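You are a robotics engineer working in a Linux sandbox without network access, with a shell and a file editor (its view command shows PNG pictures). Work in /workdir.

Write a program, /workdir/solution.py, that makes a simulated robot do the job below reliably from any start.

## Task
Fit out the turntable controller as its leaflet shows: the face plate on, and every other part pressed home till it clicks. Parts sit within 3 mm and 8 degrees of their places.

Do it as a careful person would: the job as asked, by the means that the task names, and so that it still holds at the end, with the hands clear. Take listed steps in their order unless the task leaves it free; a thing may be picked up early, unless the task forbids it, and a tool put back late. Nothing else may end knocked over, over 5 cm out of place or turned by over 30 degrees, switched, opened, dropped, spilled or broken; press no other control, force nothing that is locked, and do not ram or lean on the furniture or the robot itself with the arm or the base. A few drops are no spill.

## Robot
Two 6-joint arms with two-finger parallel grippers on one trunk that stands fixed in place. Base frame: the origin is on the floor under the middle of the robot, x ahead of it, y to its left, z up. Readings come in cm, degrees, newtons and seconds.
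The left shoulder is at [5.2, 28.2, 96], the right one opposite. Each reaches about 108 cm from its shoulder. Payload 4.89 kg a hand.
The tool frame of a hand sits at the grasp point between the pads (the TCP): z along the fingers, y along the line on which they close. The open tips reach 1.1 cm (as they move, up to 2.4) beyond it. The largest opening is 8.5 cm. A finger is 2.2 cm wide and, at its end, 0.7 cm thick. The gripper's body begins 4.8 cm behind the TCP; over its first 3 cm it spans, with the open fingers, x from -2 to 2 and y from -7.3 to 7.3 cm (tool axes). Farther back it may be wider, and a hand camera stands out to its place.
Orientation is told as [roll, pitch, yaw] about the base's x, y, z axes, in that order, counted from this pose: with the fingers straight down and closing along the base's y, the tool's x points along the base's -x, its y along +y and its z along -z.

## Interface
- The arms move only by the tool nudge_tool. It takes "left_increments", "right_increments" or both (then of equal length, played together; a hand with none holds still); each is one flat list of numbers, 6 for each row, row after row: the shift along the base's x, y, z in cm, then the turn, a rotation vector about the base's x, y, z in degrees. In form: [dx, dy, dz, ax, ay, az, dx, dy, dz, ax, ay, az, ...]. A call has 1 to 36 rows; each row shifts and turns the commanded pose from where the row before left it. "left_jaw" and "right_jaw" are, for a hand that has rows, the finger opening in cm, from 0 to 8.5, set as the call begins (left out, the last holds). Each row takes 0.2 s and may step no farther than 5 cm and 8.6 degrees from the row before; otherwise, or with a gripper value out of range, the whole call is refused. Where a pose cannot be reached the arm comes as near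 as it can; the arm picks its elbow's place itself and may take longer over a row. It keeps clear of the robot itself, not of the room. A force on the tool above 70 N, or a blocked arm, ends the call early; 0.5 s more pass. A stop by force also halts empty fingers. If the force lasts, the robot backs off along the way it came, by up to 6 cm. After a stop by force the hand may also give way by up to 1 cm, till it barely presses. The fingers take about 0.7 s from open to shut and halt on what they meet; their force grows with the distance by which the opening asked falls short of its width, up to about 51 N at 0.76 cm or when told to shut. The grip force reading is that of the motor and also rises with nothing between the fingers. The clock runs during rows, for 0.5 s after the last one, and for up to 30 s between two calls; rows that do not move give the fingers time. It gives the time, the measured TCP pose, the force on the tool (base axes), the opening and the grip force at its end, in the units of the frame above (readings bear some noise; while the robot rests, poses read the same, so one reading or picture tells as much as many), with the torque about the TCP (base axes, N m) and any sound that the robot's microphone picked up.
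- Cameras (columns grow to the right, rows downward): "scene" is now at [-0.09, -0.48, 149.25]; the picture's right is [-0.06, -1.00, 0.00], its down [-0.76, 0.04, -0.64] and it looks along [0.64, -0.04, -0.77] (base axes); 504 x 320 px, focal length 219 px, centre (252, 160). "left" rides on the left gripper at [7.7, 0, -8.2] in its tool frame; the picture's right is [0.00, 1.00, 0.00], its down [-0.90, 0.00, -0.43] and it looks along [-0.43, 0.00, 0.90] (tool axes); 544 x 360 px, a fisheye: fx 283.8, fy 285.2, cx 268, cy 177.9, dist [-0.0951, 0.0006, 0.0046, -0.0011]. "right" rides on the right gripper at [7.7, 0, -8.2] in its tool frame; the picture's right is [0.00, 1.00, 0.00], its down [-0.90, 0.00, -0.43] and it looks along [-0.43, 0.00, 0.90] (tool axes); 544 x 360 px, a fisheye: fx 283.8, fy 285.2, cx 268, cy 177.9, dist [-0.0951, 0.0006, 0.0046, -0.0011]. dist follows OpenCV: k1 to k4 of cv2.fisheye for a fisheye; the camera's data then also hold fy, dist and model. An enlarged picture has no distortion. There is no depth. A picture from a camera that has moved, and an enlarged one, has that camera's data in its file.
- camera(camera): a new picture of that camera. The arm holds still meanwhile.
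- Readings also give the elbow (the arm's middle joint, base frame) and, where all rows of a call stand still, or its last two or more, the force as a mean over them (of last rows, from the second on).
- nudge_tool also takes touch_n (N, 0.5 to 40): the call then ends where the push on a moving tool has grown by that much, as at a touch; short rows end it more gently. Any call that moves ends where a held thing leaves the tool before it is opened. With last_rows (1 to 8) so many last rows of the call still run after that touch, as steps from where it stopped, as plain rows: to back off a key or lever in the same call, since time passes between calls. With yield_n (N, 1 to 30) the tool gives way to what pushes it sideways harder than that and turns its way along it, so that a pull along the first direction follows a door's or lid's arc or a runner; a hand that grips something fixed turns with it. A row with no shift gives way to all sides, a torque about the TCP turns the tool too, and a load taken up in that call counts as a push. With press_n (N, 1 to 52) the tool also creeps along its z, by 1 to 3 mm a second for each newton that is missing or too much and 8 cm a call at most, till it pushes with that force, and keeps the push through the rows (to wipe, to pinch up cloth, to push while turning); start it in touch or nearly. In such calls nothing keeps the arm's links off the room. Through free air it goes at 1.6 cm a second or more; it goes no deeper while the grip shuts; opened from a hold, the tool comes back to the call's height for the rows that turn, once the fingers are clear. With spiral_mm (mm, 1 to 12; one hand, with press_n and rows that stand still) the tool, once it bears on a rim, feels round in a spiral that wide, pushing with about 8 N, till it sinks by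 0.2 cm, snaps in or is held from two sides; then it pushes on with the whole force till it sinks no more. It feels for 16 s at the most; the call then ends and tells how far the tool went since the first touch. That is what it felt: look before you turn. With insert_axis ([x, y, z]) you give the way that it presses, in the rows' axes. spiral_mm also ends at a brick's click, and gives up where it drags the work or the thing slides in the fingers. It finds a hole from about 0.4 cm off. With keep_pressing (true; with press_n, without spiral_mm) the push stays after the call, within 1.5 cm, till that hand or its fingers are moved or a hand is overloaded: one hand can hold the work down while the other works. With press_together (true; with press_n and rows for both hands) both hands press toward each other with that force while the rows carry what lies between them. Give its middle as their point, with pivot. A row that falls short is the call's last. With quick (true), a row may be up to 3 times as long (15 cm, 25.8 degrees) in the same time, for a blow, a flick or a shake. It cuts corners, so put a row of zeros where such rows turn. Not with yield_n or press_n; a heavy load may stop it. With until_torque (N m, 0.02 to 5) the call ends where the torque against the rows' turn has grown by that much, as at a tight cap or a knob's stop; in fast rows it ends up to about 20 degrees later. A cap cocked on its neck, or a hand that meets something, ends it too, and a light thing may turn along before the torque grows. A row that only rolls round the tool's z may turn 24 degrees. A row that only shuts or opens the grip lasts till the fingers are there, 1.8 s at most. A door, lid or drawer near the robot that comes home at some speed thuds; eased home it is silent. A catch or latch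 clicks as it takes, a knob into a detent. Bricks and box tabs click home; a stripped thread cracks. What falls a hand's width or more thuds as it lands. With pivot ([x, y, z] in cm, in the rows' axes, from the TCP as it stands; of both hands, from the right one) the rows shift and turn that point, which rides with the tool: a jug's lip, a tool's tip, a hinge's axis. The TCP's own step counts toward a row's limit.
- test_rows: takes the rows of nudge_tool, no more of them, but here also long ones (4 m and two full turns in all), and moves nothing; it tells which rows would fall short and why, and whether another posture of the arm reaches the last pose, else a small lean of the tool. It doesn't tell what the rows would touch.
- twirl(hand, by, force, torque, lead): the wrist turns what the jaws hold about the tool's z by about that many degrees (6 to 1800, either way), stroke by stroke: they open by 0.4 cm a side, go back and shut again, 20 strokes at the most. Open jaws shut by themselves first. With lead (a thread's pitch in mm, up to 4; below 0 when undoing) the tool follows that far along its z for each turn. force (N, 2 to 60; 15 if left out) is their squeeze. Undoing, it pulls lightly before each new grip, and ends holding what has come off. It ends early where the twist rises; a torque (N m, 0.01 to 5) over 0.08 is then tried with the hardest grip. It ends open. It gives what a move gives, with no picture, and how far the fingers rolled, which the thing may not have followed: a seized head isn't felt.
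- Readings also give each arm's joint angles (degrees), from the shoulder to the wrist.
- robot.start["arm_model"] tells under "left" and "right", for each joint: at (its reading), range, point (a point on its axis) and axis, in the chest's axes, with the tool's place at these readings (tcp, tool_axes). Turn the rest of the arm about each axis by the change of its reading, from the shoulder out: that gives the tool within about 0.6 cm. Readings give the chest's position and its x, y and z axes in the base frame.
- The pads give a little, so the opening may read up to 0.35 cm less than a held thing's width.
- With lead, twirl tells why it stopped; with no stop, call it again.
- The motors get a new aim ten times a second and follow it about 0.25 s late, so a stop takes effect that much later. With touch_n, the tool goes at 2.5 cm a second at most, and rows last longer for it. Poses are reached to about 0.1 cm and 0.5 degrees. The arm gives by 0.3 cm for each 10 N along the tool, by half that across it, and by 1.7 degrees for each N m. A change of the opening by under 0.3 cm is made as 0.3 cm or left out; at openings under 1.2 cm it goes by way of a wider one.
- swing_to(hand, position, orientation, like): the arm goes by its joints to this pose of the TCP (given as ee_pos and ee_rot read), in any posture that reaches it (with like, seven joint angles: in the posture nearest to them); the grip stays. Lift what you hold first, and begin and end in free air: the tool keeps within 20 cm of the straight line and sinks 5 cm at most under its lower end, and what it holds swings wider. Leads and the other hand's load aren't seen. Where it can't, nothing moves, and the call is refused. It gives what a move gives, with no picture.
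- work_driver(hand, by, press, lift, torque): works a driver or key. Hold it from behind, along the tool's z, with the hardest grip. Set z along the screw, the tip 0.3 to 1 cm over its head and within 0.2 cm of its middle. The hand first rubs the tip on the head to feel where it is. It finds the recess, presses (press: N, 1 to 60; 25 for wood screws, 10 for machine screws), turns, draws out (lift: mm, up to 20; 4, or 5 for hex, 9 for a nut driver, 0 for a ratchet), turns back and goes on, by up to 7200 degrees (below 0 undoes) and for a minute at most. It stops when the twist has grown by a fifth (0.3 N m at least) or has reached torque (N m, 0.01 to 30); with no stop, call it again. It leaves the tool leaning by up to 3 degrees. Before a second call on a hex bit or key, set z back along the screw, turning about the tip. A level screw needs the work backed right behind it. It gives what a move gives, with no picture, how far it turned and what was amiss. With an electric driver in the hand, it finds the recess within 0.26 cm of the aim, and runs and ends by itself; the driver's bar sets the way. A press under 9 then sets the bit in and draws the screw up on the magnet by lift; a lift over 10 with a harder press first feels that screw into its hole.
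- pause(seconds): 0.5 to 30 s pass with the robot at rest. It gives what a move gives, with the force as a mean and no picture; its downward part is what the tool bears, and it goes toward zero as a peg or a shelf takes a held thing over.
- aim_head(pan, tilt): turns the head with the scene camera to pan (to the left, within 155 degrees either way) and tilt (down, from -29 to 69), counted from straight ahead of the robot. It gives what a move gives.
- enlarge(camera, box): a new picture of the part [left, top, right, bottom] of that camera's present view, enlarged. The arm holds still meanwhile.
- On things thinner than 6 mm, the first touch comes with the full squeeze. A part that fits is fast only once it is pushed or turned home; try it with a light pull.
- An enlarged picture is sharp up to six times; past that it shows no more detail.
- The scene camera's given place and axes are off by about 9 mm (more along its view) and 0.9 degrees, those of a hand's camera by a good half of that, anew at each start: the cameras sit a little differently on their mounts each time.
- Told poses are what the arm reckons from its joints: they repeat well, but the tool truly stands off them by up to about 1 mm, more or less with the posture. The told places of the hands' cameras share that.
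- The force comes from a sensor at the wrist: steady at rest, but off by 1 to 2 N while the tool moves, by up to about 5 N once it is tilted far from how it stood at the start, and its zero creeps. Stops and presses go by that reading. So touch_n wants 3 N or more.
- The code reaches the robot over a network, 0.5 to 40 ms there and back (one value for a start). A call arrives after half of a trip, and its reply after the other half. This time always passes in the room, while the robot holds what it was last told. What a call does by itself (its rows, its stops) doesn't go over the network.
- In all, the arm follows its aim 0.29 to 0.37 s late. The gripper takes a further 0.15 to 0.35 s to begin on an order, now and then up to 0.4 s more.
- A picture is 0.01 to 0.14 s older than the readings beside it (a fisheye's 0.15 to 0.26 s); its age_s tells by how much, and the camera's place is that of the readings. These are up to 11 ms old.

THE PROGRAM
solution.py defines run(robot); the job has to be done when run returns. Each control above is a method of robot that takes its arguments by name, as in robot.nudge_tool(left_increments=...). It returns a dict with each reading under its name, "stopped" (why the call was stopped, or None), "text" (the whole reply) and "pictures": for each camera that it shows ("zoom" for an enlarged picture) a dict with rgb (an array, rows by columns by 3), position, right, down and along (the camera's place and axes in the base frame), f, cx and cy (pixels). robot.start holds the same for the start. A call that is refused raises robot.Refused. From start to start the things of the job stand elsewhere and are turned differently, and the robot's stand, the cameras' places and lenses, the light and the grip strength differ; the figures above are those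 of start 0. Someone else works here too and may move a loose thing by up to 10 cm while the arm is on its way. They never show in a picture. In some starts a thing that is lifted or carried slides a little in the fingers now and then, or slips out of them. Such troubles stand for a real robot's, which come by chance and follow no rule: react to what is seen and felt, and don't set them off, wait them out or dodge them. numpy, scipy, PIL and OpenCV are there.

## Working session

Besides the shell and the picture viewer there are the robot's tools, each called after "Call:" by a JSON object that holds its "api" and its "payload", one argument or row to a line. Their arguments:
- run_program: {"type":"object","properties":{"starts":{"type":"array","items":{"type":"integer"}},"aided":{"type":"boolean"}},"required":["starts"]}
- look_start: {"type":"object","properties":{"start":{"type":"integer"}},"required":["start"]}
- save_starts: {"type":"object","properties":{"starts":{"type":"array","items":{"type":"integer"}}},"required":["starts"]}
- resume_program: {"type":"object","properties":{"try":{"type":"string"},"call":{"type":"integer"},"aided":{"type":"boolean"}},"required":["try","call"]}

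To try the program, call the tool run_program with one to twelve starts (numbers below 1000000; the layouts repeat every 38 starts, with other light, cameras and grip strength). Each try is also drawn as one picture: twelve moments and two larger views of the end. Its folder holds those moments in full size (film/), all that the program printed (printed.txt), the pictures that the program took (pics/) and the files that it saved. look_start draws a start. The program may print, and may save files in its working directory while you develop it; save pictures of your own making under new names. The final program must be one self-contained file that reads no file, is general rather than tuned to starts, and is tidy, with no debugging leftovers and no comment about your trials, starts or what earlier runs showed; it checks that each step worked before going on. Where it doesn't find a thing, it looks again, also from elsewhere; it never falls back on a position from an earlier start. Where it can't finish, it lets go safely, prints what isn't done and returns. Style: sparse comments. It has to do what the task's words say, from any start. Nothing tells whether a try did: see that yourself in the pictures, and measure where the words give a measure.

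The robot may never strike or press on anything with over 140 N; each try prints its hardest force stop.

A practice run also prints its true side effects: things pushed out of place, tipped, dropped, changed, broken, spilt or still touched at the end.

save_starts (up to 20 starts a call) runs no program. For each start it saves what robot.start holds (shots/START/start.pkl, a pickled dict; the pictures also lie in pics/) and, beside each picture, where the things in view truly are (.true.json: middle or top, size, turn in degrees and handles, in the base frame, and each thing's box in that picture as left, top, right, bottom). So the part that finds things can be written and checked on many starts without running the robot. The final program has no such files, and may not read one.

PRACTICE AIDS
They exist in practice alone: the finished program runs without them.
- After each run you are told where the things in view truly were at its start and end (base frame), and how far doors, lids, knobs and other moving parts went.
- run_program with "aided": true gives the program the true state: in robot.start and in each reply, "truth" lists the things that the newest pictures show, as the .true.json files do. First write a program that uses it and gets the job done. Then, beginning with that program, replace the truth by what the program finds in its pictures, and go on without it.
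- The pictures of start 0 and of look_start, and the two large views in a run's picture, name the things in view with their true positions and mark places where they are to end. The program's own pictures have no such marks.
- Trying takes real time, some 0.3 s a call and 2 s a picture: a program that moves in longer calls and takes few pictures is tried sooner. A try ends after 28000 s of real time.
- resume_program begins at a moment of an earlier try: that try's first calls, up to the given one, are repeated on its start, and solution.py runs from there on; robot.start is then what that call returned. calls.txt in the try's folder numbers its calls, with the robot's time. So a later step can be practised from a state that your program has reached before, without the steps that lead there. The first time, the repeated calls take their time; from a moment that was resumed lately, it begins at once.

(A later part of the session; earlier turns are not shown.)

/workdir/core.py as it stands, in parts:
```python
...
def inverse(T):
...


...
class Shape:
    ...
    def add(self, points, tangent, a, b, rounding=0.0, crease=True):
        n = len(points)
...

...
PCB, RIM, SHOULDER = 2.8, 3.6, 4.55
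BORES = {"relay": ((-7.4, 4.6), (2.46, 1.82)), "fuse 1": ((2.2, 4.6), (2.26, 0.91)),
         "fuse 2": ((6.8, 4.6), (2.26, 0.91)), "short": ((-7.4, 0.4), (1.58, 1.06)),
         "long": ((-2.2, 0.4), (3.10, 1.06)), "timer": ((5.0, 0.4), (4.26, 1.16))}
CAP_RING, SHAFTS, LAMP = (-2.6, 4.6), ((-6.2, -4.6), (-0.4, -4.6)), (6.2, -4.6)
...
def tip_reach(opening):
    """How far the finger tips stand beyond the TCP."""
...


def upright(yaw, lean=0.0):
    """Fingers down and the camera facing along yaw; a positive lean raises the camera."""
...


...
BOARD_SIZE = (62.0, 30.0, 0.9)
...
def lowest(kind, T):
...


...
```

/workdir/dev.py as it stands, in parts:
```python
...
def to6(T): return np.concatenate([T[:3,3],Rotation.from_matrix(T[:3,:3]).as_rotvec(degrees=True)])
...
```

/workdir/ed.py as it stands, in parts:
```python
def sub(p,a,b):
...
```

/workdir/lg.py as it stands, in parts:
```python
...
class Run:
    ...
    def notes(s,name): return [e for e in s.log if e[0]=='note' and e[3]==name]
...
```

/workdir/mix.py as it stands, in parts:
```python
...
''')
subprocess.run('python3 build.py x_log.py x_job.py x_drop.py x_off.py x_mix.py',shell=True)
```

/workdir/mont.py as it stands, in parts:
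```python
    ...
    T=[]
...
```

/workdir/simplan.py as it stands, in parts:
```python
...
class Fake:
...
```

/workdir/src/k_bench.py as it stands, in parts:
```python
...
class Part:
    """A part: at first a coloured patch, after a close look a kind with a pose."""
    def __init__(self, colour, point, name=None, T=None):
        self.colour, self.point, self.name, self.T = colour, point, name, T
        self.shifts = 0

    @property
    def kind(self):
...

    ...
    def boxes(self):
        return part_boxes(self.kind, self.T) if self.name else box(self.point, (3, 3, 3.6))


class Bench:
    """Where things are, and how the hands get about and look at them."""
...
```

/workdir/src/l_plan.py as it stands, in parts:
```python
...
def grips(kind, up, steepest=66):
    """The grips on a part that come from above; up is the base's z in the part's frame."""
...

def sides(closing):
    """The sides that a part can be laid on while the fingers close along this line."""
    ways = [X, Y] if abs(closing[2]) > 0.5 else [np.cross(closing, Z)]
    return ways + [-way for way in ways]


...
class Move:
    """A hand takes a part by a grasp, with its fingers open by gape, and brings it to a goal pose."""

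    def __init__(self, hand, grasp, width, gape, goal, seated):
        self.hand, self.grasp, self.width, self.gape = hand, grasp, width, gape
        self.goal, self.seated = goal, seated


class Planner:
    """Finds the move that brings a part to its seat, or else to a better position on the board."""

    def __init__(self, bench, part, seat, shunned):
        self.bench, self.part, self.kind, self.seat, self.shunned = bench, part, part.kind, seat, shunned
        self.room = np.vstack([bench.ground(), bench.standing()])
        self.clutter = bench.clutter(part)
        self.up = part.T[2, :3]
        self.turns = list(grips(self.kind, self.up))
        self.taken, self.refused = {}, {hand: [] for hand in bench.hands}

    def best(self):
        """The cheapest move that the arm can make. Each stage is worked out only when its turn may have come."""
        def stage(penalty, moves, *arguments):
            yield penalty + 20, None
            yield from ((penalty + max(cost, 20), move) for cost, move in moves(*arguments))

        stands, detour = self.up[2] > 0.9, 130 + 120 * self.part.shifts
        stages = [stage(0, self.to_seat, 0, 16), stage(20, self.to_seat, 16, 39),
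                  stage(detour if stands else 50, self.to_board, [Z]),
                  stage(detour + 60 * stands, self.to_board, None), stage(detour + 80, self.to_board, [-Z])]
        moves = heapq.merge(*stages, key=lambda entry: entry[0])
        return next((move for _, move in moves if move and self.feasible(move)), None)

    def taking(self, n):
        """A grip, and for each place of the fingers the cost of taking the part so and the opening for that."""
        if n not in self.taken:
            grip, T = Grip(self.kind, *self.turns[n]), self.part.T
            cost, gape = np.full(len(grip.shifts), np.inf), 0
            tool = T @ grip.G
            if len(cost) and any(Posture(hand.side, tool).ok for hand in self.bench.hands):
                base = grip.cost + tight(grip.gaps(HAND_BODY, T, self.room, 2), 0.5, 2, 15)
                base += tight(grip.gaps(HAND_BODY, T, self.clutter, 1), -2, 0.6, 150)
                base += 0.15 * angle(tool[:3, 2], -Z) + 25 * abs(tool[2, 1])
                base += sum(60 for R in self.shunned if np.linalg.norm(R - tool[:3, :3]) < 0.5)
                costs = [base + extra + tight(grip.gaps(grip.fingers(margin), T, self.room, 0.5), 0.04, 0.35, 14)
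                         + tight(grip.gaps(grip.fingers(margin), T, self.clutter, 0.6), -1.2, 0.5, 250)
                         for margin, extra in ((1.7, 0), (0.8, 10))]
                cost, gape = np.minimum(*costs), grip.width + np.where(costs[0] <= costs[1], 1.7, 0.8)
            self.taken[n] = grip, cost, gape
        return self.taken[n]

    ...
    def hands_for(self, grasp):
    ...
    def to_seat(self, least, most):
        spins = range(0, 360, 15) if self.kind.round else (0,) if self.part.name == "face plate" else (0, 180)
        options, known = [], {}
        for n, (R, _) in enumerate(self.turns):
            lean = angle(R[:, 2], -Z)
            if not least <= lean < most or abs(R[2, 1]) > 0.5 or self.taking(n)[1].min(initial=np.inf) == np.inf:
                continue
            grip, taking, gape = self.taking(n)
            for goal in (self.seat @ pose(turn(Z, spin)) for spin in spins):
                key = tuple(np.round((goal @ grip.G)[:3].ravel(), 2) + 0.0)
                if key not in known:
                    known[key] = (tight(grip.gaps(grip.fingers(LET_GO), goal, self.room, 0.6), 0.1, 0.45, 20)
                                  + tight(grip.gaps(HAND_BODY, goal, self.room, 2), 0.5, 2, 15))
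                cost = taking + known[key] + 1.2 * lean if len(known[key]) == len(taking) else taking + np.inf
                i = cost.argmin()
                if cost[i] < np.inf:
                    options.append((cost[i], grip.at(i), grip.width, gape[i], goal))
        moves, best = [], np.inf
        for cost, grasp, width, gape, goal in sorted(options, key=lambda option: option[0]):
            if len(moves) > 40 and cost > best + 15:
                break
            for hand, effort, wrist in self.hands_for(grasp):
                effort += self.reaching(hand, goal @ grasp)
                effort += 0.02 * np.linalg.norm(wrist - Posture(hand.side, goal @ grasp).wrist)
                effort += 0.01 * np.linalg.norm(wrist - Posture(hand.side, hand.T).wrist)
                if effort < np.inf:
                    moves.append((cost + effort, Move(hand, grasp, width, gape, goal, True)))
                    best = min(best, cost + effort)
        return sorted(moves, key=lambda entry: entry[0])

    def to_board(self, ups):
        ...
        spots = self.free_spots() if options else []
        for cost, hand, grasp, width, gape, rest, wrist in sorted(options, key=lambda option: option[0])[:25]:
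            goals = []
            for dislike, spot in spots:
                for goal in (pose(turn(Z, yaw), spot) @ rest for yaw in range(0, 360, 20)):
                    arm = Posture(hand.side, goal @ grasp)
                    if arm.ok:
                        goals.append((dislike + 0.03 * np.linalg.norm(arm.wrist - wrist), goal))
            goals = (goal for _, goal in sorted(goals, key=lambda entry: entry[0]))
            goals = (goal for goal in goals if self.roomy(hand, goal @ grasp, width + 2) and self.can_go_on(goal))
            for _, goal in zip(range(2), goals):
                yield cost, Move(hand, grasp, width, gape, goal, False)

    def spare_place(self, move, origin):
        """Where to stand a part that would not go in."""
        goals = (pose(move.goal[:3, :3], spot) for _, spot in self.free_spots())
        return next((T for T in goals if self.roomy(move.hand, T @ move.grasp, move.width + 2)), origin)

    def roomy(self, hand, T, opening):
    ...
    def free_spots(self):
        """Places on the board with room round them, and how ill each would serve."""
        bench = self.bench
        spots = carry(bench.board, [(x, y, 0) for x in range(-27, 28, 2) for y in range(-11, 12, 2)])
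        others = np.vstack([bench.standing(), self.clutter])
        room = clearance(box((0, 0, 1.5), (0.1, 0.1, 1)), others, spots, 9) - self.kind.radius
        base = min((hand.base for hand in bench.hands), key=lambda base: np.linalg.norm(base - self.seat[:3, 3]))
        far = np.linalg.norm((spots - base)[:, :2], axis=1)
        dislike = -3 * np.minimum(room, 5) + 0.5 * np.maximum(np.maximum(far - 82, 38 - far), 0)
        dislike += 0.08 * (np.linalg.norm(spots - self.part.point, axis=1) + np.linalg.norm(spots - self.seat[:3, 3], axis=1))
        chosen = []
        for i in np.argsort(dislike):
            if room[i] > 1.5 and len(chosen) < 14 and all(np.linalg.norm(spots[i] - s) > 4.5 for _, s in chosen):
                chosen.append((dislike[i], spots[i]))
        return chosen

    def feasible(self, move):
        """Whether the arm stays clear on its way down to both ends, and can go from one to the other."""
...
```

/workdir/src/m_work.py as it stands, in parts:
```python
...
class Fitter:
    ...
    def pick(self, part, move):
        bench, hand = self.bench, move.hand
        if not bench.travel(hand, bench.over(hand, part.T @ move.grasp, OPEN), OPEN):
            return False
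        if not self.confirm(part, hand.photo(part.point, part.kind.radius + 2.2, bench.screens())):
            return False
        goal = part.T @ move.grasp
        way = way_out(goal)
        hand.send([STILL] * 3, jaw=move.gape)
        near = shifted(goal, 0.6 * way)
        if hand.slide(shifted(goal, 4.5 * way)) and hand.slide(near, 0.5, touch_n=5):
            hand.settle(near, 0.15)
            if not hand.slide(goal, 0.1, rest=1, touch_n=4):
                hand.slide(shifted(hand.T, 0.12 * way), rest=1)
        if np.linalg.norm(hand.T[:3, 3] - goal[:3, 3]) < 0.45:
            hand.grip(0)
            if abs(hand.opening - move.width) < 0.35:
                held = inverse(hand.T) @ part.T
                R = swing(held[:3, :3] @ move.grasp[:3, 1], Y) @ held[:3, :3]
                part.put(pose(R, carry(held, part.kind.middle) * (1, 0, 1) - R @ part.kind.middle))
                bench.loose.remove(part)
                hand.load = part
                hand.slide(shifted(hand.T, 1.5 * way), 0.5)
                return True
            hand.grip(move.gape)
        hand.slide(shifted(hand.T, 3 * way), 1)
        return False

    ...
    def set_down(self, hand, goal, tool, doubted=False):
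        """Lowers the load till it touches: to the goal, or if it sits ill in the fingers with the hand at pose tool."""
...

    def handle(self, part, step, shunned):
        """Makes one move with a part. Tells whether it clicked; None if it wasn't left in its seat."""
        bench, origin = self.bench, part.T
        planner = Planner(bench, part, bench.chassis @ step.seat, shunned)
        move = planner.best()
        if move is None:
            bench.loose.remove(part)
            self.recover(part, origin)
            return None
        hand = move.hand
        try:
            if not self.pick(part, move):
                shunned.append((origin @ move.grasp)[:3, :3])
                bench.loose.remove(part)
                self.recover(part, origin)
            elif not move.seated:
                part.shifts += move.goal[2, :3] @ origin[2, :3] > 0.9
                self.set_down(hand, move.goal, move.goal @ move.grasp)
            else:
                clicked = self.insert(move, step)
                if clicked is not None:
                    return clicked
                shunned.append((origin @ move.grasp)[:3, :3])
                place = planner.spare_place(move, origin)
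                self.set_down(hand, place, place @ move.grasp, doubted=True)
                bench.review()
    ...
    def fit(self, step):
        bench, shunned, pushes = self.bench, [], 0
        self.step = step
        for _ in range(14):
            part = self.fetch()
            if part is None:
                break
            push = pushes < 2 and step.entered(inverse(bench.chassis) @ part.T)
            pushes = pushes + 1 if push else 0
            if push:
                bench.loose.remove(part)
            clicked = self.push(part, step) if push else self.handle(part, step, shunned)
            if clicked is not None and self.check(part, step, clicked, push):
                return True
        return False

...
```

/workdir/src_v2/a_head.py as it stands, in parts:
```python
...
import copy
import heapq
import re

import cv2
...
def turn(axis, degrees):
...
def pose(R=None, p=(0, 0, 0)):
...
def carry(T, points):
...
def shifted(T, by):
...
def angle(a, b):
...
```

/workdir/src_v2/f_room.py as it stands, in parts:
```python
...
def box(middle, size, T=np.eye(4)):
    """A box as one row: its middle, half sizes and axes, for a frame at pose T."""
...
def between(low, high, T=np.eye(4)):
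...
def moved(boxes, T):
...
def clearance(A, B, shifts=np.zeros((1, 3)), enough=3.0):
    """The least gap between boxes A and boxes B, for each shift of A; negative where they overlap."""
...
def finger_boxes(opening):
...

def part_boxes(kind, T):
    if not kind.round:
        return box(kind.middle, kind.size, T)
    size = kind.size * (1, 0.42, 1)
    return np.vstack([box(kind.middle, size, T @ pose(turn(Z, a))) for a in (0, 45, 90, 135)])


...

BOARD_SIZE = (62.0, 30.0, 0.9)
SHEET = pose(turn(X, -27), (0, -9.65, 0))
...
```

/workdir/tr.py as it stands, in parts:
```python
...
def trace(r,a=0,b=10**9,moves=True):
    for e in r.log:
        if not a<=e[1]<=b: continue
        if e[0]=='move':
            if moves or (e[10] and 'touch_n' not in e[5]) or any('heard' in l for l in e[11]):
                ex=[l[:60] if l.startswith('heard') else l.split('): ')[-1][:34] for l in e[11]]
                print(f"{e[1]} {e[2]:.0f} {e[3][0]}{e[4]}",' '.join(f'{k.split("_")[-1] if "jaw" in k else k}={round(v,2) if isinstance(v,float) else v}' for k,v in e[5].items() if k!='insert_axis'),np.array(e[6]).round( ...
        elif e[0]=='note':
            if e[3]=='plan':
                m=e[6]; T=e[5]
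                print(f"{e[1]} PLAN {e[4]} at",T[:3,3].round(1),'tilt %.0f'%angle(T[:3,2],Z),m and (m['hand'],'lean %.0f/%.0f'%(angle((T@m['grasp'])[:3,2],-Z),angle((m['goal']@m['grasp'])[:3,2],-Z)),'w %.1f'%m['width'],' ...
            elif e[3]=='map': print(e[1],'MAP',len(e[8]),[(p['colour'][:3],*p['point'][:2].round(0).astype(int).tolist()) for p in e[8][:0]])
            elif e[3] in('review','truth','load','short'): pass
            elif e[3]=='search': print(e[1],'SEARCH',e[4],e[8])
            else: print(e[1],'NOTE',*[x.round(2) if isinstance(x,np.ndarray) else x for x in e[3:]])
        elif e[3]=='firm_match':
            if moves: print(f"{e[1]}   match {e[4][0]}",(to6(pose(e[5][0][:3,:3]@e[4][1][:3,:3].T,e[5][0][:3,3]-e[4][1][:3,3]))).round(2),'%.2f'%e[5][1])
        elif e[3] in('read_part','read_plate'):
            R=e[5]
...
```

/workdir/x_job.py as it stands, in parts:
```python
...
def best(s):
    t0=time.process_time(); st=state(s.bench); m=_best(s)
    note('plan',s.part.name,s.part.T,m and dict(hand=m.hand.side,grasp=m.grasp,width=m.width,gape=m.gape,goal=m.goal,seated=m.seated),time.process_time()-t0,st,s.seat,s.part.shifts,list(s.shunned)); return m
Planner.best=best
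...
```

```bash
cd /workdir; python3 tr.py runs/019_start7 2>&1 | head -50; python3 mont.py 2 800 runs/019_start7/film/04_117s.png runs/019_start7/film/06_186s.png runs/019_start7/film/08_293s.png runs/019_start7/film/11_581s.png
```

```text
18 calib [ 0.03 -0.04 -0.3  -0.14 -0.08  0.14] 0.018
36 MAP 22 []
45 51 inspect orange [63.9 11.9 75.4] True
66 calib [ 0.47 -0.06  0.16 -0.19 -0.12 -0.16] 0.010
68 PLAN relay at [62.2 10.5 75.8] tilt 90 ('left', 'lean 0/0', 'w 4.2', 'gape 5.9', 'board 90', array([40.6,  8.8, 76.1])) cpu 1.4
85 92 inspect orange [42.5  9.8 75.8] True
85 92 recover None
93 PLAN relay at [41.9  9.  78.3] tilt 127 ('left', 'lean 37/0', 'w 2.8', 'gape 4.5', 'board 90', array([40.6,  8.8, 76.1])) cpu 0.4
110 117 inspect orange [42.4  9.8 75.8] True
110 117 recover None
119 PLAN relay at [41.4  9.2 78.1] tilt 121 ('left', 'lean 31/0', 'w 2.8', 'gape 4.5', 'board 90', array([40.6,  8.8, 76.1])) cpu 0.8
136 143 inspect orange [42.4  9.9 75.8] True
136 143 recover None
145 PLAN relay at [41.3  9.3 78.1] tilt 120 ('left', 'lean 31/0', 'w 2.8', 'gape 4.5', 'board 90', array([40.6,  8.8, 76.1])) cpu 0.8
162 169 inspect orange [42.4  9.8 75.8] True
162 169 recover None
171 PLAN relay at [41.4  9.2 78.1] tilt 121 ('left', 'lean 32/0', 'w 2.8', 'gape 4.5', 'board 90', array([40.6,  8.8, 76.1])) cpu 0.8
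188 195 inspect orange [42.4  9.8 75.8] True
188 195 recover None
197 PLAN relay at [41.4  9.2 78.1] tilt 121 ('left', 'lean 31/0', 'w 2.8', 'gape 4.5', 'board 90', array([40.6,  8.8, 76.1])) cpu 0.8
214 221 inspect orange [42.4  9.9 75.8] True
214 221 recover None
223 PLAN relay at [41.8  8.9 78.1] tilt 122 ('left', 'lean 32/0', 'w 2.8', 'gape 4.5', 'board 90', array([40.6,  8.8, 76.1])) cpu 0.7
240 247 inspect orange [42.4  9.8 75.8] True
240 247 recover None
249 PLAN relay at [41.6  9.  78.1] tilt 121 ('left', 'lean 32/0', 'w 2.8', 'gape 4.5', 'board 90', array([40.6,  8.8, 76.1])) cpu 0.6
266 273 inspect orange [42.4  9.8 75.8] True
266 273 recover None
275 PLAN relay at [41.4  9.2 78.1] tilt 122 ('left', 'lean 33/0', 'w 2.8', 'gape 4.5', 'board 90', array([40.6,  8.8, 76.1])) cpu 0.7
292 299 inspect orange [42.4  9.8 75.8] True
292 299 recover None
301 PLAN relay at [41.4  9.2 78.1] tilt 121 ('left', 'lean 32/0', 'w 2.8', 'gape 4.5', 'board 90', array([40.6,  8.8, 76.1])) cpu 0.7
318 325 inspect orange [42.4  9.8 75.8] True
318 325 recover None
327 PLAN relay at [41.3  9.2 78.1] tilt 121 ('left', 'lean 32/0', 'w 2.8', 'gape 4.5', 'board 90', array([40.6,  8.8, 76.1])) cpu 0.7
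344 351 inspect orange [42.4  9.8 75.8] True
344 351 recover None
353 PLAN relay at [41.5  9.  78.2] tilt 122 ('left', 'lean 33/0', 'w 2.8', 'gape 4.5', 'board 90', array([40.6,  8.8, 76.1])) cpu 0.7
370 377 inspect orange [42.4  9.9 75.8] True
370 377 recover None
379 PLAN relay at [41.4  9.2 78.1] tilt 120 ('left', 'lean 30/0', 'w 2.8', 'gape 4.5', 'board 90', array([40.6,  8.8, 76.1])) cpu 0.7
396 403 inspect orange [42.5  9.9 75.8] True
396 403 recover None
405 PLAN relay at [41.4  9.2 78.1] tilt 120 ('left', 'lean 31/0', 'w 2.8', 'gape 4.5', 'board 90', array([40.6,  8.8, 76.1])) cpu 0.6
422 429 inspect orange [42.4  9.8 75.8] True
422 429 recover None
```

View /workdir/pics/m.png

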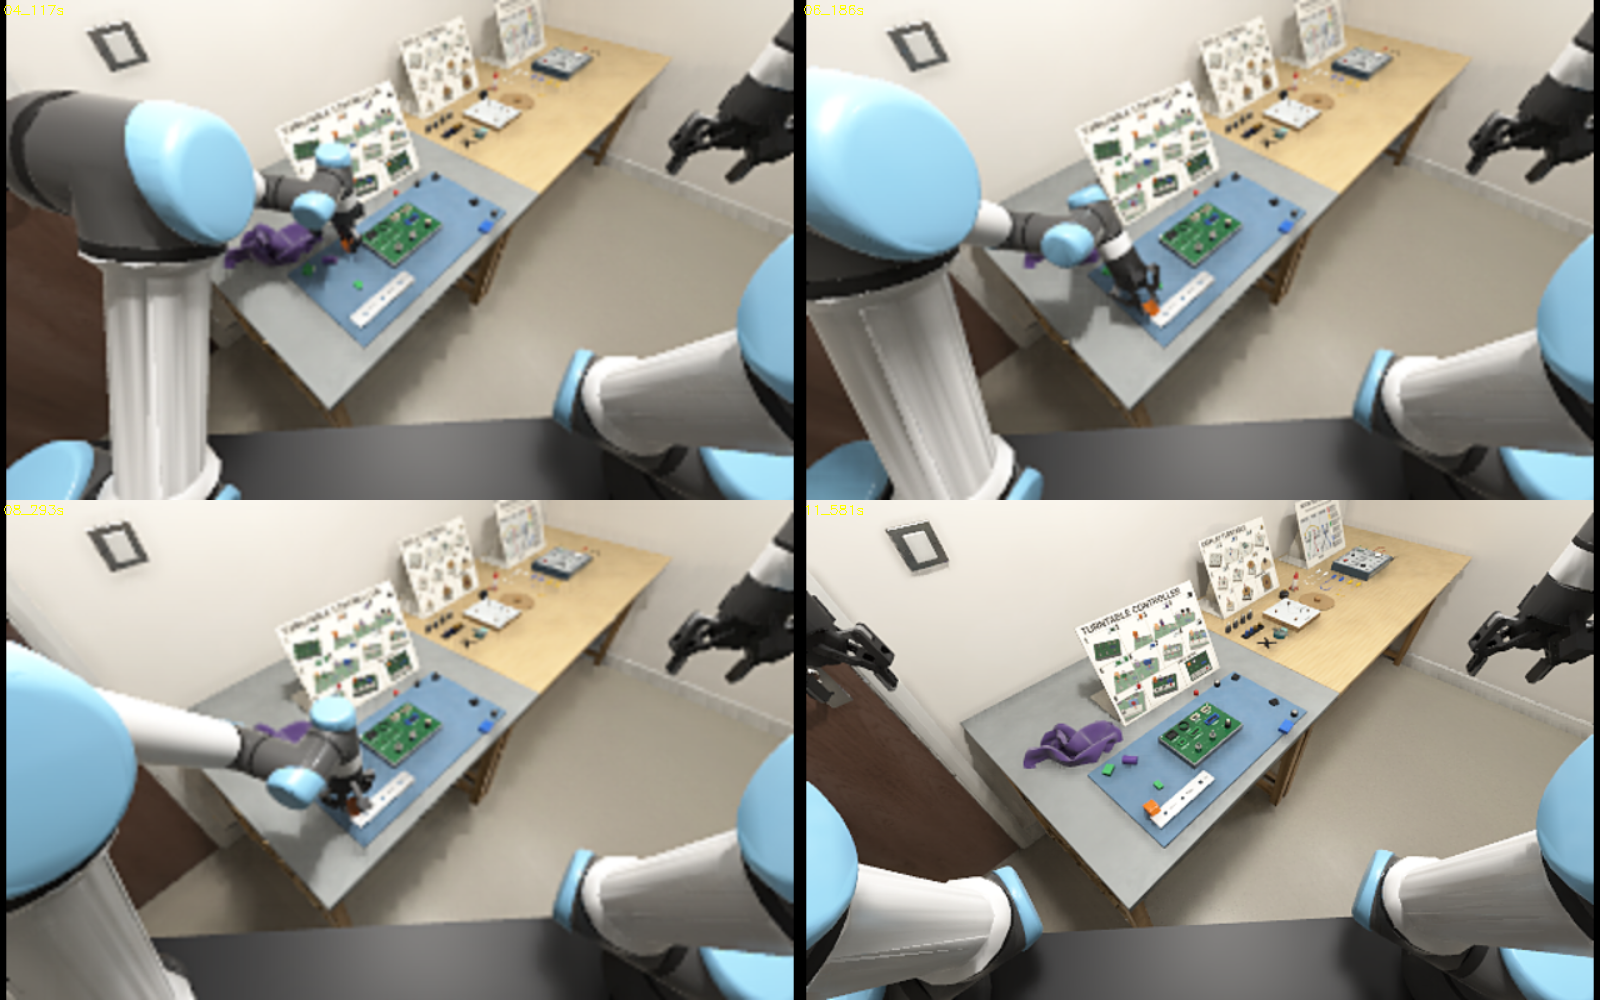

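```bash
cd /workdir; cat dev.py | head -60; cat simplan.py | head -60; cat src/e_arm.py; cat ed.py
```

```text
from core import *
import pickle,json,mont
from scipy.optimize import least_squares
np.set_printoptions(precision=3,suppress=True,linewidth=170)
def draw(view,items,up=1):
    im=view.rgb[:,:,::-1].copy()
    if up!=1: im=cv2.resize(im,None,fx=up,fy=up,interpolation=cv2.INTER_CUBIC)
    for it in items:
        sh,T=it[:2]; col=it[2] if len(it)>2 else (0,0,255)
        e=Edges(sh,T,view,2)
        for p in e.pixels: cv2.circle(im,tuple(np.round(((p+.5)*up-.5)*8).astype(int)),8,col,-1,cv2.LINE_AA,3)
    return im
def v6(x): return pose(Rotation.from_rotvec(x[3:6],degrees=True).as_matrix(),x[:3])
def to6(T): return np.concatenate([T[:3,3],Rotation.from_matrix(T[:3,:3]).as_rotvec(degrees=True)])
def loadpic(path):
    d=json.load(open(path[:-4]+'.json')); d={k:(np.array(v) if isinstance(v,list) else v) for k,v in d.items()}; d['rgb']=cv2.imread(path)[:,:,::-1]; return d
# offline planner check on the true layouts of logged survey runs
from lg import *
import time
class Fake:
    class Refused(Exception): pass
    def __init__(s): s.start=pickle.load(open('shots/0/start.pkl','rb'))
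    def test_rows(s,**k): return {'text':'ok'}
def fake_bench(r):
    b=Bench(Fake()); e=r.notes('map')[0]; b.board,b.chassis,b.leaflet,b.cloth=e[4:8]
    b.loose=[Part(p['colour'],p['point'],p['name'],p['T']) for p in r.notes('parts')[0][4]]
    for h in b.hands: h.T=b.rest_pose(h); h.calibrated=h.parked=True
    b.use=lambda h:setattr(b,'hand',h); return b
if __name__=='__main__':
  for d in sys.argv[1:]:
    r=Run(d); b=fake_bench(r); print('==',d)
    for name,seat,depth in seats():
        p=next((p for p in b.loose if p.name==name),None)
        if p is None: continue
        for k in range(4):
            t0=time.time(); m=Planner(b,p,b.chassis@seat,[]).best()
            if m is None: print(name,'NO PLAN',time.time()-t0); break
            tk,pt=p.T@m.grasp,m.goal@m.grasp; tip=carry(m.grasp,(0,0,tip_reach(m.width)))
            print(f"{name:12} {m.hand.side:5} tilt {angle(p.T[:3,2],Z):.0f}->{angle(m.goal[:3,2],Z):.0f} {'seat' if m.seated else 'down'} w {m.width} gape {m.gape-m.width:.1f} lean {angle(tk[:3,2],-Z)*np.sign(tk[2,0]):.0f}/{angle(pt[:3,2],-Z)*np.sign(pt[2,0]):.0f} tip",tip.round(2),carry(inverse(b.board),m.goal[:3,3])[:2].round(),f'{time.time()-t0:.1f}s')
            p.put(m.goal)
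            if m.seated: b.loose.remove(p); p.put(seat); b.fitted.append(p); break

# ---------------------------------------------------------------- the arms

DOWN = np.diag([-1.0, 1.0, -1.0])
MIRROR = np.diag([1.0, -1.0, 1.0, 1.0])
BASE = np.array([6.0, -42.0, 96.0])
UPPER, FORE, WRIST, SIDE, HAND = 42.5, 39.2, 10.0, 13.4, 24.2
CAMERA = pose(np.array([[0, 1, 0], [-0.9029, 0, -0.4297], [-0.4297, 0, 0.9029]]).T, (7.7, 0, -8.15))
OPEN = 8.5


def tip_reach(opening):
    """How far the finger tips stand beyond the TCP."""
    return np.sqrt(5.75 ** 2 - (opening / 2 - 0.55) ** 2) - 3.3


def upright(yaw, lean=0.0):
    """Fingers down and the camera facing along yaw; a positive lean raises the camera."""
    return turn(Z, yaw) @ turn(Y, lean) @ DOWN


class Posture:
    """The joints that put a hand at pose T. The left arm mirrors the right one."""

    def __init__(self, side, T):
        flip = MIRROR if side == "left" else np.eye(4)
        T = flip @ T @ flip
        x, z = T[:3, 0], T[:3, 2]
        centre = T[:3, 3] - HAND * z - BASE
        self.pan = np.arctan2(centre[1], centre[0]) - np.arcsin(SIDE / max(np.hypot(*centre[:2]), SIDE))
        out = np.array([np.cos(self.pan), np.sin(self.pan), 0])
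        across = np.array([-out[1], out[0], 0])
        pitch, bend = np.arctan2(z @ out, -z[2]), -np.arcsin(np.clip(z @ across, -1, 1))
        link = np.cos(pitch) * out + np.sin(pitch) * Z
        roll = np.arctan2(link @ T[:3, 1], -link @ x)
        self.wrist = np.degrees([pitch, bend, roll])
        far, high = centre @ out - WRIST * np.cos(pitch), centre[2] - WRIST * np.sin(pitch)
        self.stretch = np.hypot(far, high)
        elbow = np.arccos(np.clip((self.stretch ** 2 - UPPER ** 2 - FORE ** 2) / (2 * UPPER * FORE), -1, 1))
        lift = np.arctan2(far, high) - np.arctan2(FORE * np.sin(elbow), UPPER + FORE * np.cos(elbow))
        self.ok = 18 < self.stretch < UPPER + FORE - 0.6 and abs(self.wrist[2]) < 170 and abs(self.wrist[1]) < 70
        joints = [UPPER * (np.sin(lift) * out + np.cos(lift) * Z), far * out + high * Z, centre]
        self.elbow, self.knuckle, self.centre = (carry(flip, BASE + j) for j in joints)
        self.across = flip[:3, :3] @ across


def pose_for(side, position, wrist):
    """The hand's pose at this position with the wrist's pitch, bend and roll as given."""
    flip = MIRROR if side == "left" else np.eye(4)
    local = turn(Y, -wrist[0]) @ turn(X, -wrist[1]) @ DOWN @ turn(Z, wrist[2])
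    T = pose(DOWN, flip[:3, :3] @ position)
    for _ in range(6):
        T[:3, :3] = turn(Z, np.degrees(Posture("right", T).pan)) @ local
    return flip @ T @ flip


def glide(side, A, B, step=4.0, swivel=7.5):
    """Poses from A to B: a straight line, with the wrist's joints turning evenly."""
    a, b = Posture(side, A).wrist, Posture(side, B).wrist
    n = max(np.linalg.norm(B[:3, 3] - A[:3, 3]) / step, np.linalg.norm(b - a) / swivel,
            np.linalg.norm(turn_between(A, B)) / swivel, 1)
    shares = np.linspace(0, 1, int(np.ceil(n)) + 1)[1:-1]
    return [pose_for(side, A[:3, 3] + s * (B[:3, 3] - A[:3, 3]), a + s * (b - a)) for s in shares] + [B]


def rows_along(start, poses):
    rows = []
    for T in poses:
        row = np.concatenate([T[:3, 3] - start[:3, 3], turn_between(start, T)])
        n = int(max(np.linalg.norm(row[:3]) / 4.8, np.linalg.norm(row[3:]) / 8.4)) + 1
        rows += [row / n] * n
        start = T
    return rows

def sub(p,a,b):
    s=open(p).read(); assert s.count(a)==1,(p,a,s.count(a)); open(p,'w').write(s.replace(a,b))
def between(p,a,b,new):
    s=open(p).read(); i=s.index(a); j=len(s) if b is None else s.index(b,i); open(p,'w').write(s[:i]+new+s[j:])
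```

```bash
cd /workdir; python3 - <<'E'
from lg import *
for d in('runs/019_start2','runs/019_start0'):
    r=Run(d)
    e=[e for e in r.notes('plan') if e[6] is None][0]
    print(d,e[1],e[4],to6(inverse(e[8]['chassis'])@e[5]).round(2))
    ns=[n for n in r.pics if n<=e[1]][-3:]
    print([r.pics[n] for n in ns])
    open('/tmp/l.txt','a').write(' '.join(r.pics[n] for n in ns)+' ')
E
python3 mont.py 3 500 $(cat /tmp/l.txt); rm /tmp/l.txt
```

```text
runs/019_start2 368 fuse carrier [  -2.43   -3.31    3.53  -38.48 -105.55  102.05]
['runs/019_start2/pics/406_zoom.png', 'runs/019_start2/pics/409_zoom.png', 'runs/019_start2/pics/412_zoom.png']
runs/019_start0 871 timer [ -3.6    1.86   4.55 -23.54 -50.64   1.43]
['runs/019_start0/pics/924_zoom.png', 'runs/019_start0/pics/927_zoom.png', 'runs/019_start0/pics/930_zoom.png']
```

View /workdir/pics/m.png

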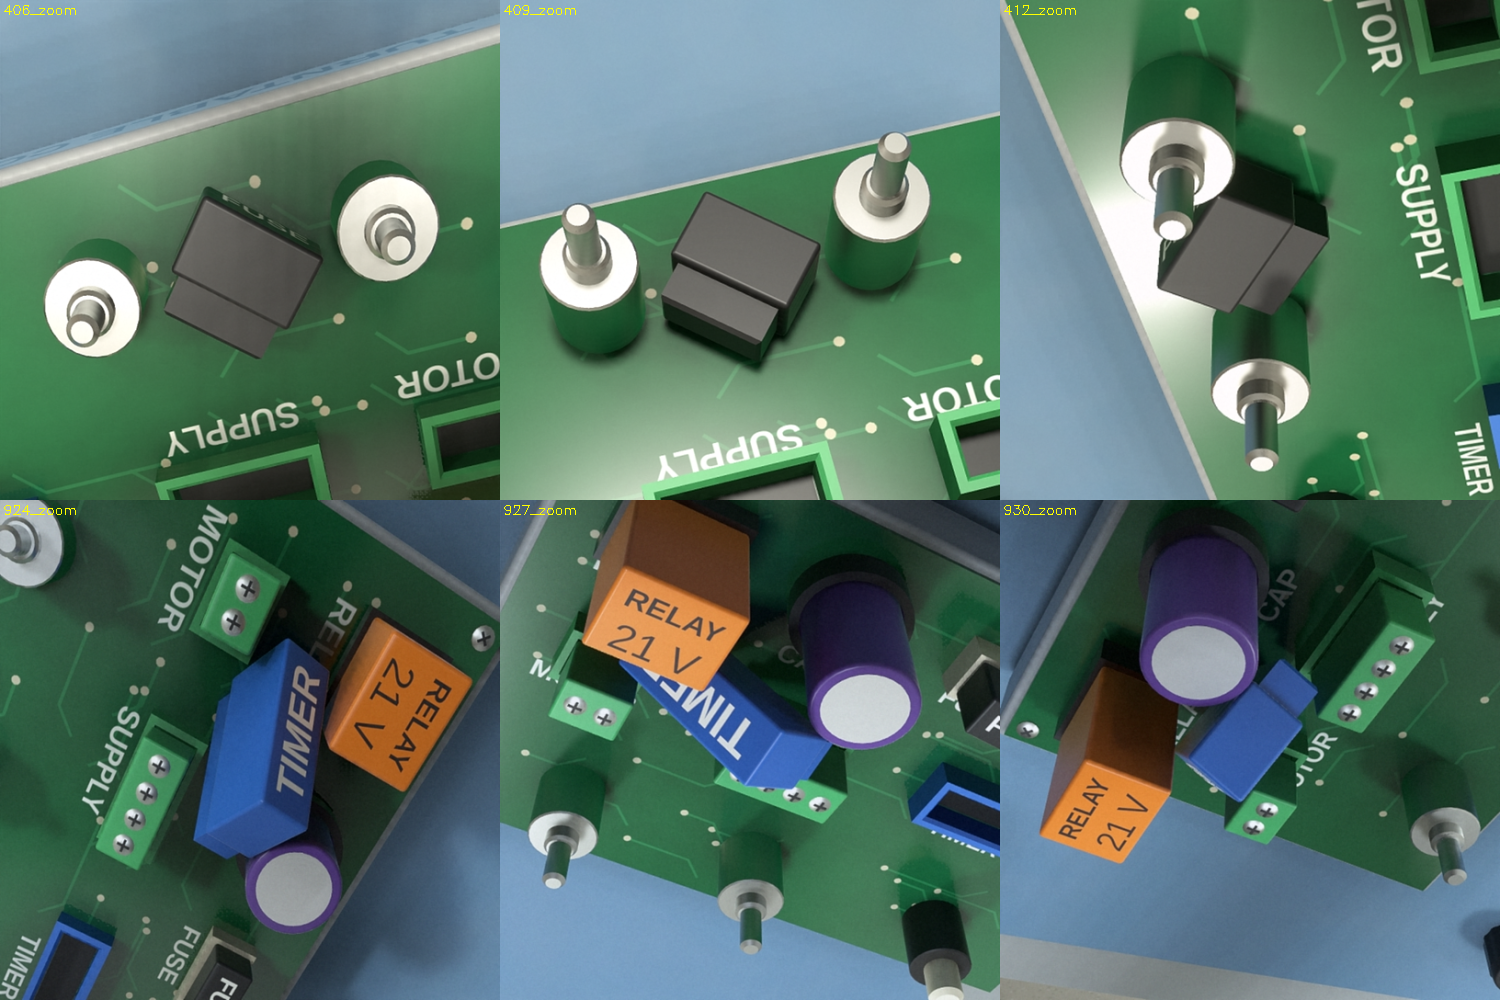

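```bash
cd /workdir; cp -r src src_v3; python3 - <<'E'
from ed import *
# round posts
between('src/f_room.py','def part_boxes','BOARD_SIZE =','''def drum(middle, width, height, T):
    return np.vstack([box((0, 0, 0), (width, 0.42 * width, height), T @ pose(turn(Z, a), middle))
                      for a in (0, 45, 90, 135)])


def part_boxes(kind, T):
    return drum(kind.middle, *kind.size[1:], T) if kind.round else box(kind.middle, kind.size, T)


def chassis_boxes(T):
    boxes = [box((0, 0, PCB / 2), (21, 14.4, PCB), T), drum((*CAP_RING, PCB), 3.0, 1.6, T)]
    boxes += [box((*xy, PCB), (*np.add(bore, 0.64), 1.6), T) for xy, bore in BORES.values()]
    boxes += [drum((*xy, PCB), 1.86, 3.5, T) for xy in SHAFTS + (LAMP,)]
    boxes += [box((*xy, 5), (0.7, 0.7, 2.3), T) for xy in SHAFTS] + [box((*LAMP, 5), (1, 1, 1.3), T)]
    return np.vstack(boxes)


''')
sub('src/k_bench.py','''        self.colour, self.point, self.name, self.T = colour, point, name, T
        self.shifts = 0
''','''        self.colour, self.point, self.name, self.T = colour, point, name, T
''')
sub('src/k_bench.py','''        return part_boxes(self.kind, self.T) if self.name else box(self.point, (3, 3, 3.6))
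''','''        if self.name:
            return part_boxes(self.kind, self.T)
        return box(0.8 * Z, (21, 4.6, 1.6), self.T) if self.colour == "white" else box(self.point, (3.4, 3.4, 3.6))
''')
p='src/l_plan.py'
sub(p,'''    def __init__(self, hand, grasp, width, gape, goal, seated):
        self.hand, self.grasp, self.width, self.gape = hand, grasp, width, gape
        self.goal, self.seated = goal, seated
''','''    def __init__(self, hand, grasp, width, gape, goal, seated=False, rough=False):
        self.hand, self.grasp, self.width, self.gape = hand, grasp, width, gape
        self.goal, self.seated, self.rough = goal, seated, rough


class History:
    """The grips that failed on a part, the spots where it was set down, and how often it was only shifted."""

    def __init__(self):
        self.grips, self.spots, self.shifts = [], [], 0

    def failures(self, R):
        return sum(np.linalg.norm(R - other) < 0.5 for other in self.grips)
''')
sub(p,'''    def __init__(self, bench, part, seat, shunned):
        self.bench, self.part, self.kind, self.seat, self.shunned = bench, part, part.kind, seat, shunned''','''    def __init__(self, bench, part, seat, history):
        self.bench, self.part, self.kind, self.seat, self.history = bench, part, part.kind, seat, history''')
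sub(p,'self.part.shifts','self.history.shifts')
sub(p,'''stage(detour + 80, self.to_board, [-Z])]''','''stage(detour + 80, self.to_board, [-Z]),
                  stage(detour + 250, self.pluck)]''')
sub(p,'''base += sum(60 for R in self.shunned if np.linalg.norm(R - tool[:3, :3]) < 0.5)''','''base += 60 * self.history.failures(tool[:3, :3])''')
sub(p,'Move(hand, grasp, width, gape, goal, False)','Move(hand, grasp, width, gape, goal)')
sub(p,'Move(hand, grasp, width, gape, goal, True)','Move(hand, grasp, width, gape, goal, seated=True)')
sub(p,'''    def spare_place(self''','''    def pluck(self):
        """Moves for a part that leaves no room for a proper grip: it is pinched anyhow and put on a free spot."""
        T, options = self.part.T, []
        for yaw, lean, roll in itertools.product(range(0, 360, 15), (0, 20, -20), (0, 20, -20)):
            R = upright(yaw, lean) @ turn(X, roll)
            extra = 0.3 * angle(R[:, 2], -Z) + 60 * self.history.failures(R)
            options += [(cost + extra, tool, width) for cost, tool, width in pinches(self.kind, T, R)]
        spots, moves = self.free_spots(), []
        for cost, tool, width in sorted(options, key=lambda option: option[0]):
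            if len(moves) > 30:
                break
            gap = clearance(moved(finger_boxes(width + 0.5), tool), self.room, enough=0.5)[0]
            if gap < 0:
                continue
            grasp = inverse(T) @ tool
            goals = [shifted(T, spot - (*self.part.point[:2], lowest(self.kind, T))) for _, spot in spots]
            for hand, effort, _ in self.hands_for(grasp):
                goal = next((goal for goal in goals if self.roomy(hand, goal @ grasp, width + 2)), None)
                if goal is not None:
                    move = Move(hand, grasp, width, width + 0.5 + gap, goal, rough=True)
                    moves.append((cost + effort + 40 * (0.5 - gap), move))
        return sorted(moves, key=lambda entry: entry[0])

    def spare_place(self''')
sub(p,'''def sides(closing):''','''def pinches(kind, T, R):
    """Where fingers turned by R meet a part at pose T on two roughly opposite spots: cost, tool pose and width."""
    cloud = (carry(T, kind.shape.rows[:, :3]) - carry(T, kind.middle)) @ R
    for u, depth in itertools.product(np.arange(-1.6, 1.7, 0.4), cloud[:, 2].min() + np.arange(0.6, 2.7, 0.25)):
        on = cloud[(np.abs(cloud[:, 0] - u) < 1.1) & (cloud[:, 2] < depth)]
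        if len(on) < 10 or not 0.9 < np.ptp(on[:, 1]) < 7:
            continue
        low, high = on[:, 1].min(), on[:, 1].max()
        a, b = on[on[:, 1] < low + 0.2].mean(0), on[on[:, 1] > high - 0.2].mean(0)
        hold = min(depth - max(a[2], b[2]), 1.1 - max(abs(a[0] - u), abs(b[0] - u)), 0.7)
        if hold > 0.2 and angle(b - a, Y) < 35:
            place = np.array([u, (low + high) / 2, depth - tip_reach(high - low)])
            cost = angle(b - a, Y) + 12 / hold + 4 * np.hypot(*(a + b)[::2] / 2)
            yield cost, pose(R, carry(T, kind.middle) + R @ place), high - low


def sides(closing):''')
sub(p,'''        chosen = []
''','''        for used in self.history.spots:
            dislike += 12 * (np.linalg.norm((spots - used)[:, :2], axis=1) < 4.5)
        chosen = []
''')
sub('src/a_head.py','import heapq\n','import heapq\nimport itertools\n')
p='src/m_work.py'
sub(p,'''if abs(hand.opening - move.width) < 0.35:''','''if (0.7 if move.rough else move.width - 0.35) < hand.opening < move.width + 0.35:''')
sub(p,'def handle(self, part, step, shunned):','def handle(self, part, step, history):')
sub(p,'bench.chassis @ step.seat, shunned)','bench.chassis @ step.seat, history)')
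sub(p,'''                shunned.append((origin @ move.grasp)[:3, :3])
                bench.loose''','''                history.grips.append((origin @ move.grasp)[:3, :3])
                bench.loose''')
sub(p,'''                part.shifts += move.goal[2, :3] @ origin[2, :3] > 0.9
                self.set_down(hand, move.goal, move.goal @ move.grasp)''','''                history.shifts += not move.rough and move.goal[2, :3] @ origin[2, :3] > 0.9
                history.spots.append(carry(move.goal, part.kind.middle))
                self.set_down(hand, move.goal, move.goal @ move.grasp, doubted=move.rough)''')
sub(p,'''                shunned.append((origin @ move.grasp)[:3, :3])
                place = planner.spare_place(move, origin)
''','''                history.grips.append((origin @ move.grasp)[:3, :3])
                place = planner.spare_place(move, origin)
                history.spots.append(place[:3, 3])
''')
sub(p,'bench, shunned, pushes = self.bench, [], 0','bench, history, pushes = self.bench, History(), 0')
sub(p,'self.handle(part, step, shunned)','self.handle(part, step, history)')
sub('x_job.py','seated=m.seated)','seated=m.seated,rough=m.rough)')
sub('x_job.py','s.part.shifts,list(s.shunned))','s.history.shifts,list(s.history.grips),list(s.history.spots))')
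sub('tr.py',"'seat' if m['seated'] else","'seat' if m['seated'] else 'PLUCK' if m.get('rough') else")
E
python3 build.py; cat > rp.py <<'E'
# replay logged plans offline: rp.py RUN n
from simplan import *
def bench_of(st):
    b=Bench(Fake()); b.board,b.chassis,b.leaflet,b.cloth=(st[k] for k in('board','chassis','leaflet','cloth'))
    mk=lambda p:Part(p['colour'],p['point'],p['name'],p['T'])
    b.loose=[mk(p) for p in st['loose']]; b.fitted=[mk(p) for p in st['fitted']]
    for h,T in zip(b.hands,st['hands']): h.T=T; h.calibrated=True
    b.hand=next(h for h in b.hands if h.side==st['hand']); b.use=lambda h:setattr(b,'hand',h); return b
def replay(e):
    b=bench_of(e[8]); p=next(p for p in b.loose if p.name==e[4] and np.allclose(p.T,e[5])); h=History(); h.shifts=e[10]; h.grips=e[11]
    return b,p,Planner(b,p,e[9],h)
def show(p,m):
    if m is None: return 'None'
    tk=p.T@m.grasp
    return f"{m.hand.side} lean {angle(tk[:3,2],-Z):.0f} w {m.width:.2f} gape {m.gape:.2f} {'seat' if m.seated else 'pluck' if m.rough else 'board %.0f'%angle(m.goal[:3,2],Z)} tip {carry(m.grasp,(0,0,tip_reach(m.width))).round(2)} y {m.grasp[:3,1].round(2)} z {m.grasp[:3,2].round(2)} goal {m.goal[:3,3].round(1)}"
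if __name__=='__main__':
    for a in sys.argv[1:]:
        d,n=a.split(':'); e=next(e for e in Run(d).notes('plan') if e[1]>=int(n)); b,p,pl=replay(e); t0=time.time(); m=pl.best(); print(a,e[4],show(p,m),'%.1fs'%(time.time()-t0))
        t0=time.time()
        for c,m in pl.pluck()[:4]: print('   ',round(c),show(p,m),pl.feasible(m))
        print(time.time()-t0)
E
python3 rp.py runs/019_start2:368 runs/019_start0:871 runs/019_start7:68 runs/019_start7:93
```

```text
runs/019_start2:368 fuse carrier left lean 2 w 2.40 gape 4.10 board 90 tip [-0.15  0.4   1.2 ] y [ 0.  0. -1.] z [-0.  1.  0.] goal [54.7 22.  75.3] 0.8s
    31 left lean 0 w 3.11 gape 4.07 pluck tip [0.33 0.26 1.95] y [ 0.83  0.02 -0.56] z [-0.01  1.    0.03] goal [54.9 21.4 75.4] True
    32 left lean 0 w 3.28 gape 4.25 pluck tip [-0.34  0.28  0.99] y [ 0.66  0.03 -0.75] z [-0.01  1.    0.03] goal [54.9 21.4 75.4] True
    32 left lean 0 w 3.28 gape 4.25 pluck tip [-0.04  0.28  1.25] y [ 0.66  0.03 -0.75] z [-0.01  1.    0.03] goal [54.9 21.4 75.4] True
    32 left lean 0 w 3.28 gape 4.25 pluck tip [0.26 0.27 1.52] y [ 0.66  0.03 -0.75] z [-0.01  1.    0.03] goal [54.9 21.4 75.4] True
1.2887089252471924
runs/019_start0:871 timer right lean 20 w 1.73 gape 2.40 pluck tip [1.36 0.21 2.18] y [0.2  0.92 0.32] z [-0.48  0.38 -0.79] goal [59.9 10.8 76.7] 1.7s
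    52 right lean 20 w 1.73 gape 2.40 pluck tip [1.36 0.21 2.18] y [0.2  0.92 0.32] z [-0.48  0.38 -0.79] goal [59.9 10.8 76.7] True
    53 right lean 20 w 2.09 gape 2.69 pluck tip [1.33 0.32 1.6 ] y [0.72 0.69 0.1 ] z [-0.53  0.63 -0.56] goal [59.9 10.8 76.7] True
    58 right lean 0 w 1.64 gape 2.21 pluck tip [1.17 0.19 2.5 ] y [0.2  0.92 0.32] z [-0.75  0.36 -0.56] goal [59.9 10.8 76.7] True
    60 right lean 28 w 3.28 gape 3.79 pluck tip [1.1  0.55 1.29] y [-0.12  0.32  0.94] z [-0.97  0.16 -0.18] goal [59.9 10.8 76.7] True
1.0351696014404297
runs/019_start7:68 relay right lean 0 w 4.20 gape 5.90 board 90 tip [-0.  -0.5  2.1] y [0. 0. 1.] z [-0. -1.  0.] goal [49.6 14.7 76.1] 0.7s
    23 right lean 0 w 4.29 gape 5.29 pluck tip [-0.8  -0.28  2.05] y [ 0.09 -0.01 -1.  ] z [-0.01 -1.    0.  ] goal [ 57.3 -14.2  76.1] True
    23 right lean 0 w 4.29 gape 5.29 pluck tip [-0.8  -0.28  2.05] y [-0.09  0.01  1.  ] z [-0.01 -1.    0.  ] goal [ 57.3 -14.2  76.1] True
    23 right lean 0 w 4.31 gape 5.31 pluck tip [-0.4  -0.28  2.07] y [ 0.09 -0.01 -1.  ] z [-0.01 -1.    0.  ] goal [ 57.3 -14.2  76.1] True
    23 right lean 0 w 4.31 gape 5.31 pluck tip [-0.4  -0.28  2.07] y [-0.09  0.01  1.  ] z [-0.01 -1.    0.  ] goal [ 57.3 -14.2  76.1] True
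1.0255084037780762
runs/019_start7:93 relay left lean 37 w 2.80 gape 4.50 board 90 tip [ 0.   -0.4   2.53] y [1. 0. 0.] z [ 0. -1.  0.] goal [ 58.4 -11.1  76.1] 0.5s
    23 left lean 0 w 2.91 gape 3.91 pluck tip [0.01 0.   1.6 ] y [0.99 0.06 0.09] z [-0.01 -0.8   0.6 ] goal [ 57.7 -14.   78.4] True
    23 left lean 0 w 2.91 gape 3.91 pluck tip [0.01 0.   1.6 ] y [-0.99 -0.06 -0.09] z [-0.01 -0.8   0.6 ] goal [ 57.7 -14.   78.4] True
    24 left lean 0 w 2.84 gape 3.84 pluck tip [ 0.04 -1.28  1.55] y [0.99 0.06 0.09] z [-0.01 -0.8   0.6 ] goal [ 57.7 -14.   78.4] True
    24 left lean 0 w 2.84 gape 3.84 pluck tip [ 0.04 -1.28  1.55] y [-0.99 -0.06 -0.09] z [-0.01 -0.8   0.6 ] goal [ 57.7 -14.   78.4] True
0.9231612682342529
```

```bash
cd /workdir; python3 - <<'E'
from ed import *
p='src/l_plan.py'
sub(p,'''            grasp = inverse(T) @ tool
            goals = [shifted(T, spot - (*self.part.point[:2], lowest(self.kind, T))) for _, spot in spots]
''','''            grasp = inverse(T) @ tool
''')
sub(p,'''        spots, moves = self.free_spots(), []
''','''        goals = [shifted(T, spot - (*self.part.point[:2], lowest(self.kind, T))) for _, spot in self.free_spots()]
        goals, moves = list(filter(self.lands_clear, goals)), []
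''')
sub(p,'''            goals = (goal for _, goal in sorted(goals, key=lambda entry: entry[0]))
''','''            goals = (goal for _, goal in sorted(goals, key=lambda entry: entry[0]) if self.lands_clear(goal))
''')
sub(p,'''        goals = (pose(move.goal[:3, :3], spot) for _, spot in self.free_spots())
        return next((T for T in goals if self.roomy(move.hand, T @ move.grasp, move.width + 2)), origin)
''','''        goals = filter(self.lands_clear, (pose(move.goal[:3, :3], spot) for _, spot in self.free_spots()))
        return next((T for T in goals if self.roomy(move.hand, T @ move.grasp, move.width + 2)), origin)

    def lands_clear(self, goal):
        corners = carry(inverse(self.bench.board) @ goal, self.kind.corners)
        gap = clearance(part_boxes(self.kind, goal), np.vstack([self.clutter, self.room[2:]]))[0]
        return gap > 1 and (np.abs(corners[:, :2]) < np.array(BOARD_SIZE[:2]) / 2 - 0.5).all()
''')
sub(p,'others, spots, 9) - self.kind.radius','others, spots, 9) - min(self.kind.radius, 3)')
E
python3 mix.py; python3 rp.py runs/019_start2:368 runs/019_start0:871 runs/019_start7:68 runs/019_start7:93 | grep runs; python3 - <<'E'
# did the chassis ever move?
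from lg import *
for d in sorted(glob.glob('runs/01[5-9]_*')):
    try: r=Run(d)
    except Exception as x: continue
    c=[t['centre'] for e in r.notes('truth') for t in e[4] if t['name']=='controller chassis']
    if c: print(d[5:],np.ptp(np.array(c),axis=0).round(1)[:2],end='; ')
E
```

```text
runs/019_start2:368 fuse carrier left lean 2 w 2.40 gape 4.10 board 90 tip [-0.15  0.4   1.2 ] y [ 0.  0. -1.] z [-0.  1.  0.] goal [54.7 22.  75.3] 0.7s
runs/019_start0:871 timer right lean 20 w 1.73 gape 2.40 pluck tip [1.36 0.21 2.18] y [0.2  0.92 0.32] z [-0.48  0.38 -0.79] goal [59.9 10.8 76.7] 1.9s
runs/019_start7:68 relay right lean 0 w 4.20 gape 5.90 board 90 tip [-0.  -0.5  2.1] y [0. 0. 1.] z [-0. -1.  0.] goal [49.6 14.7 76.1] 0.8s
runs/019_start7:93 relay left lean 37 w 2.80 gape 4.50 board 90 tip [ 0.   -0.4   2.53] y [1. 0. 0.] z [ 0. -1.  0.] goal [ 58.4 -11.1  76.1] 0.5s
018_start0 [0.1 0. ]; 018_start1 [0. 0.]; 018_start16 [0.2 0. ]; 018_start2 [0. 0.]; 018_start3 [0.1 0.1]; 018_start32 [0.1 0.1]; 018_start34 [0.1 0.1]; 018_start4 [0.1 0.1]; 018_start5 [0.1 0. ]; 018_start8 [0.1 0.1]; 019_start0 [0.2 0. ]; 019_start11 [0.  0.1]; 019_start12 [0.1 0. ]; 019_start13 [0.1 0. ]; 019_start15 [0.1 0.1]; 019_start17 [0. 0.]; 019_start2 [0. 0.]; 019_start3 [0.1 0.1]; 019_start4 [0.  0.1]; 019_start6 [0.  0.1]; 019_start7 [0. 0.]; 019_start9 [0.1 0. ]; 
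```

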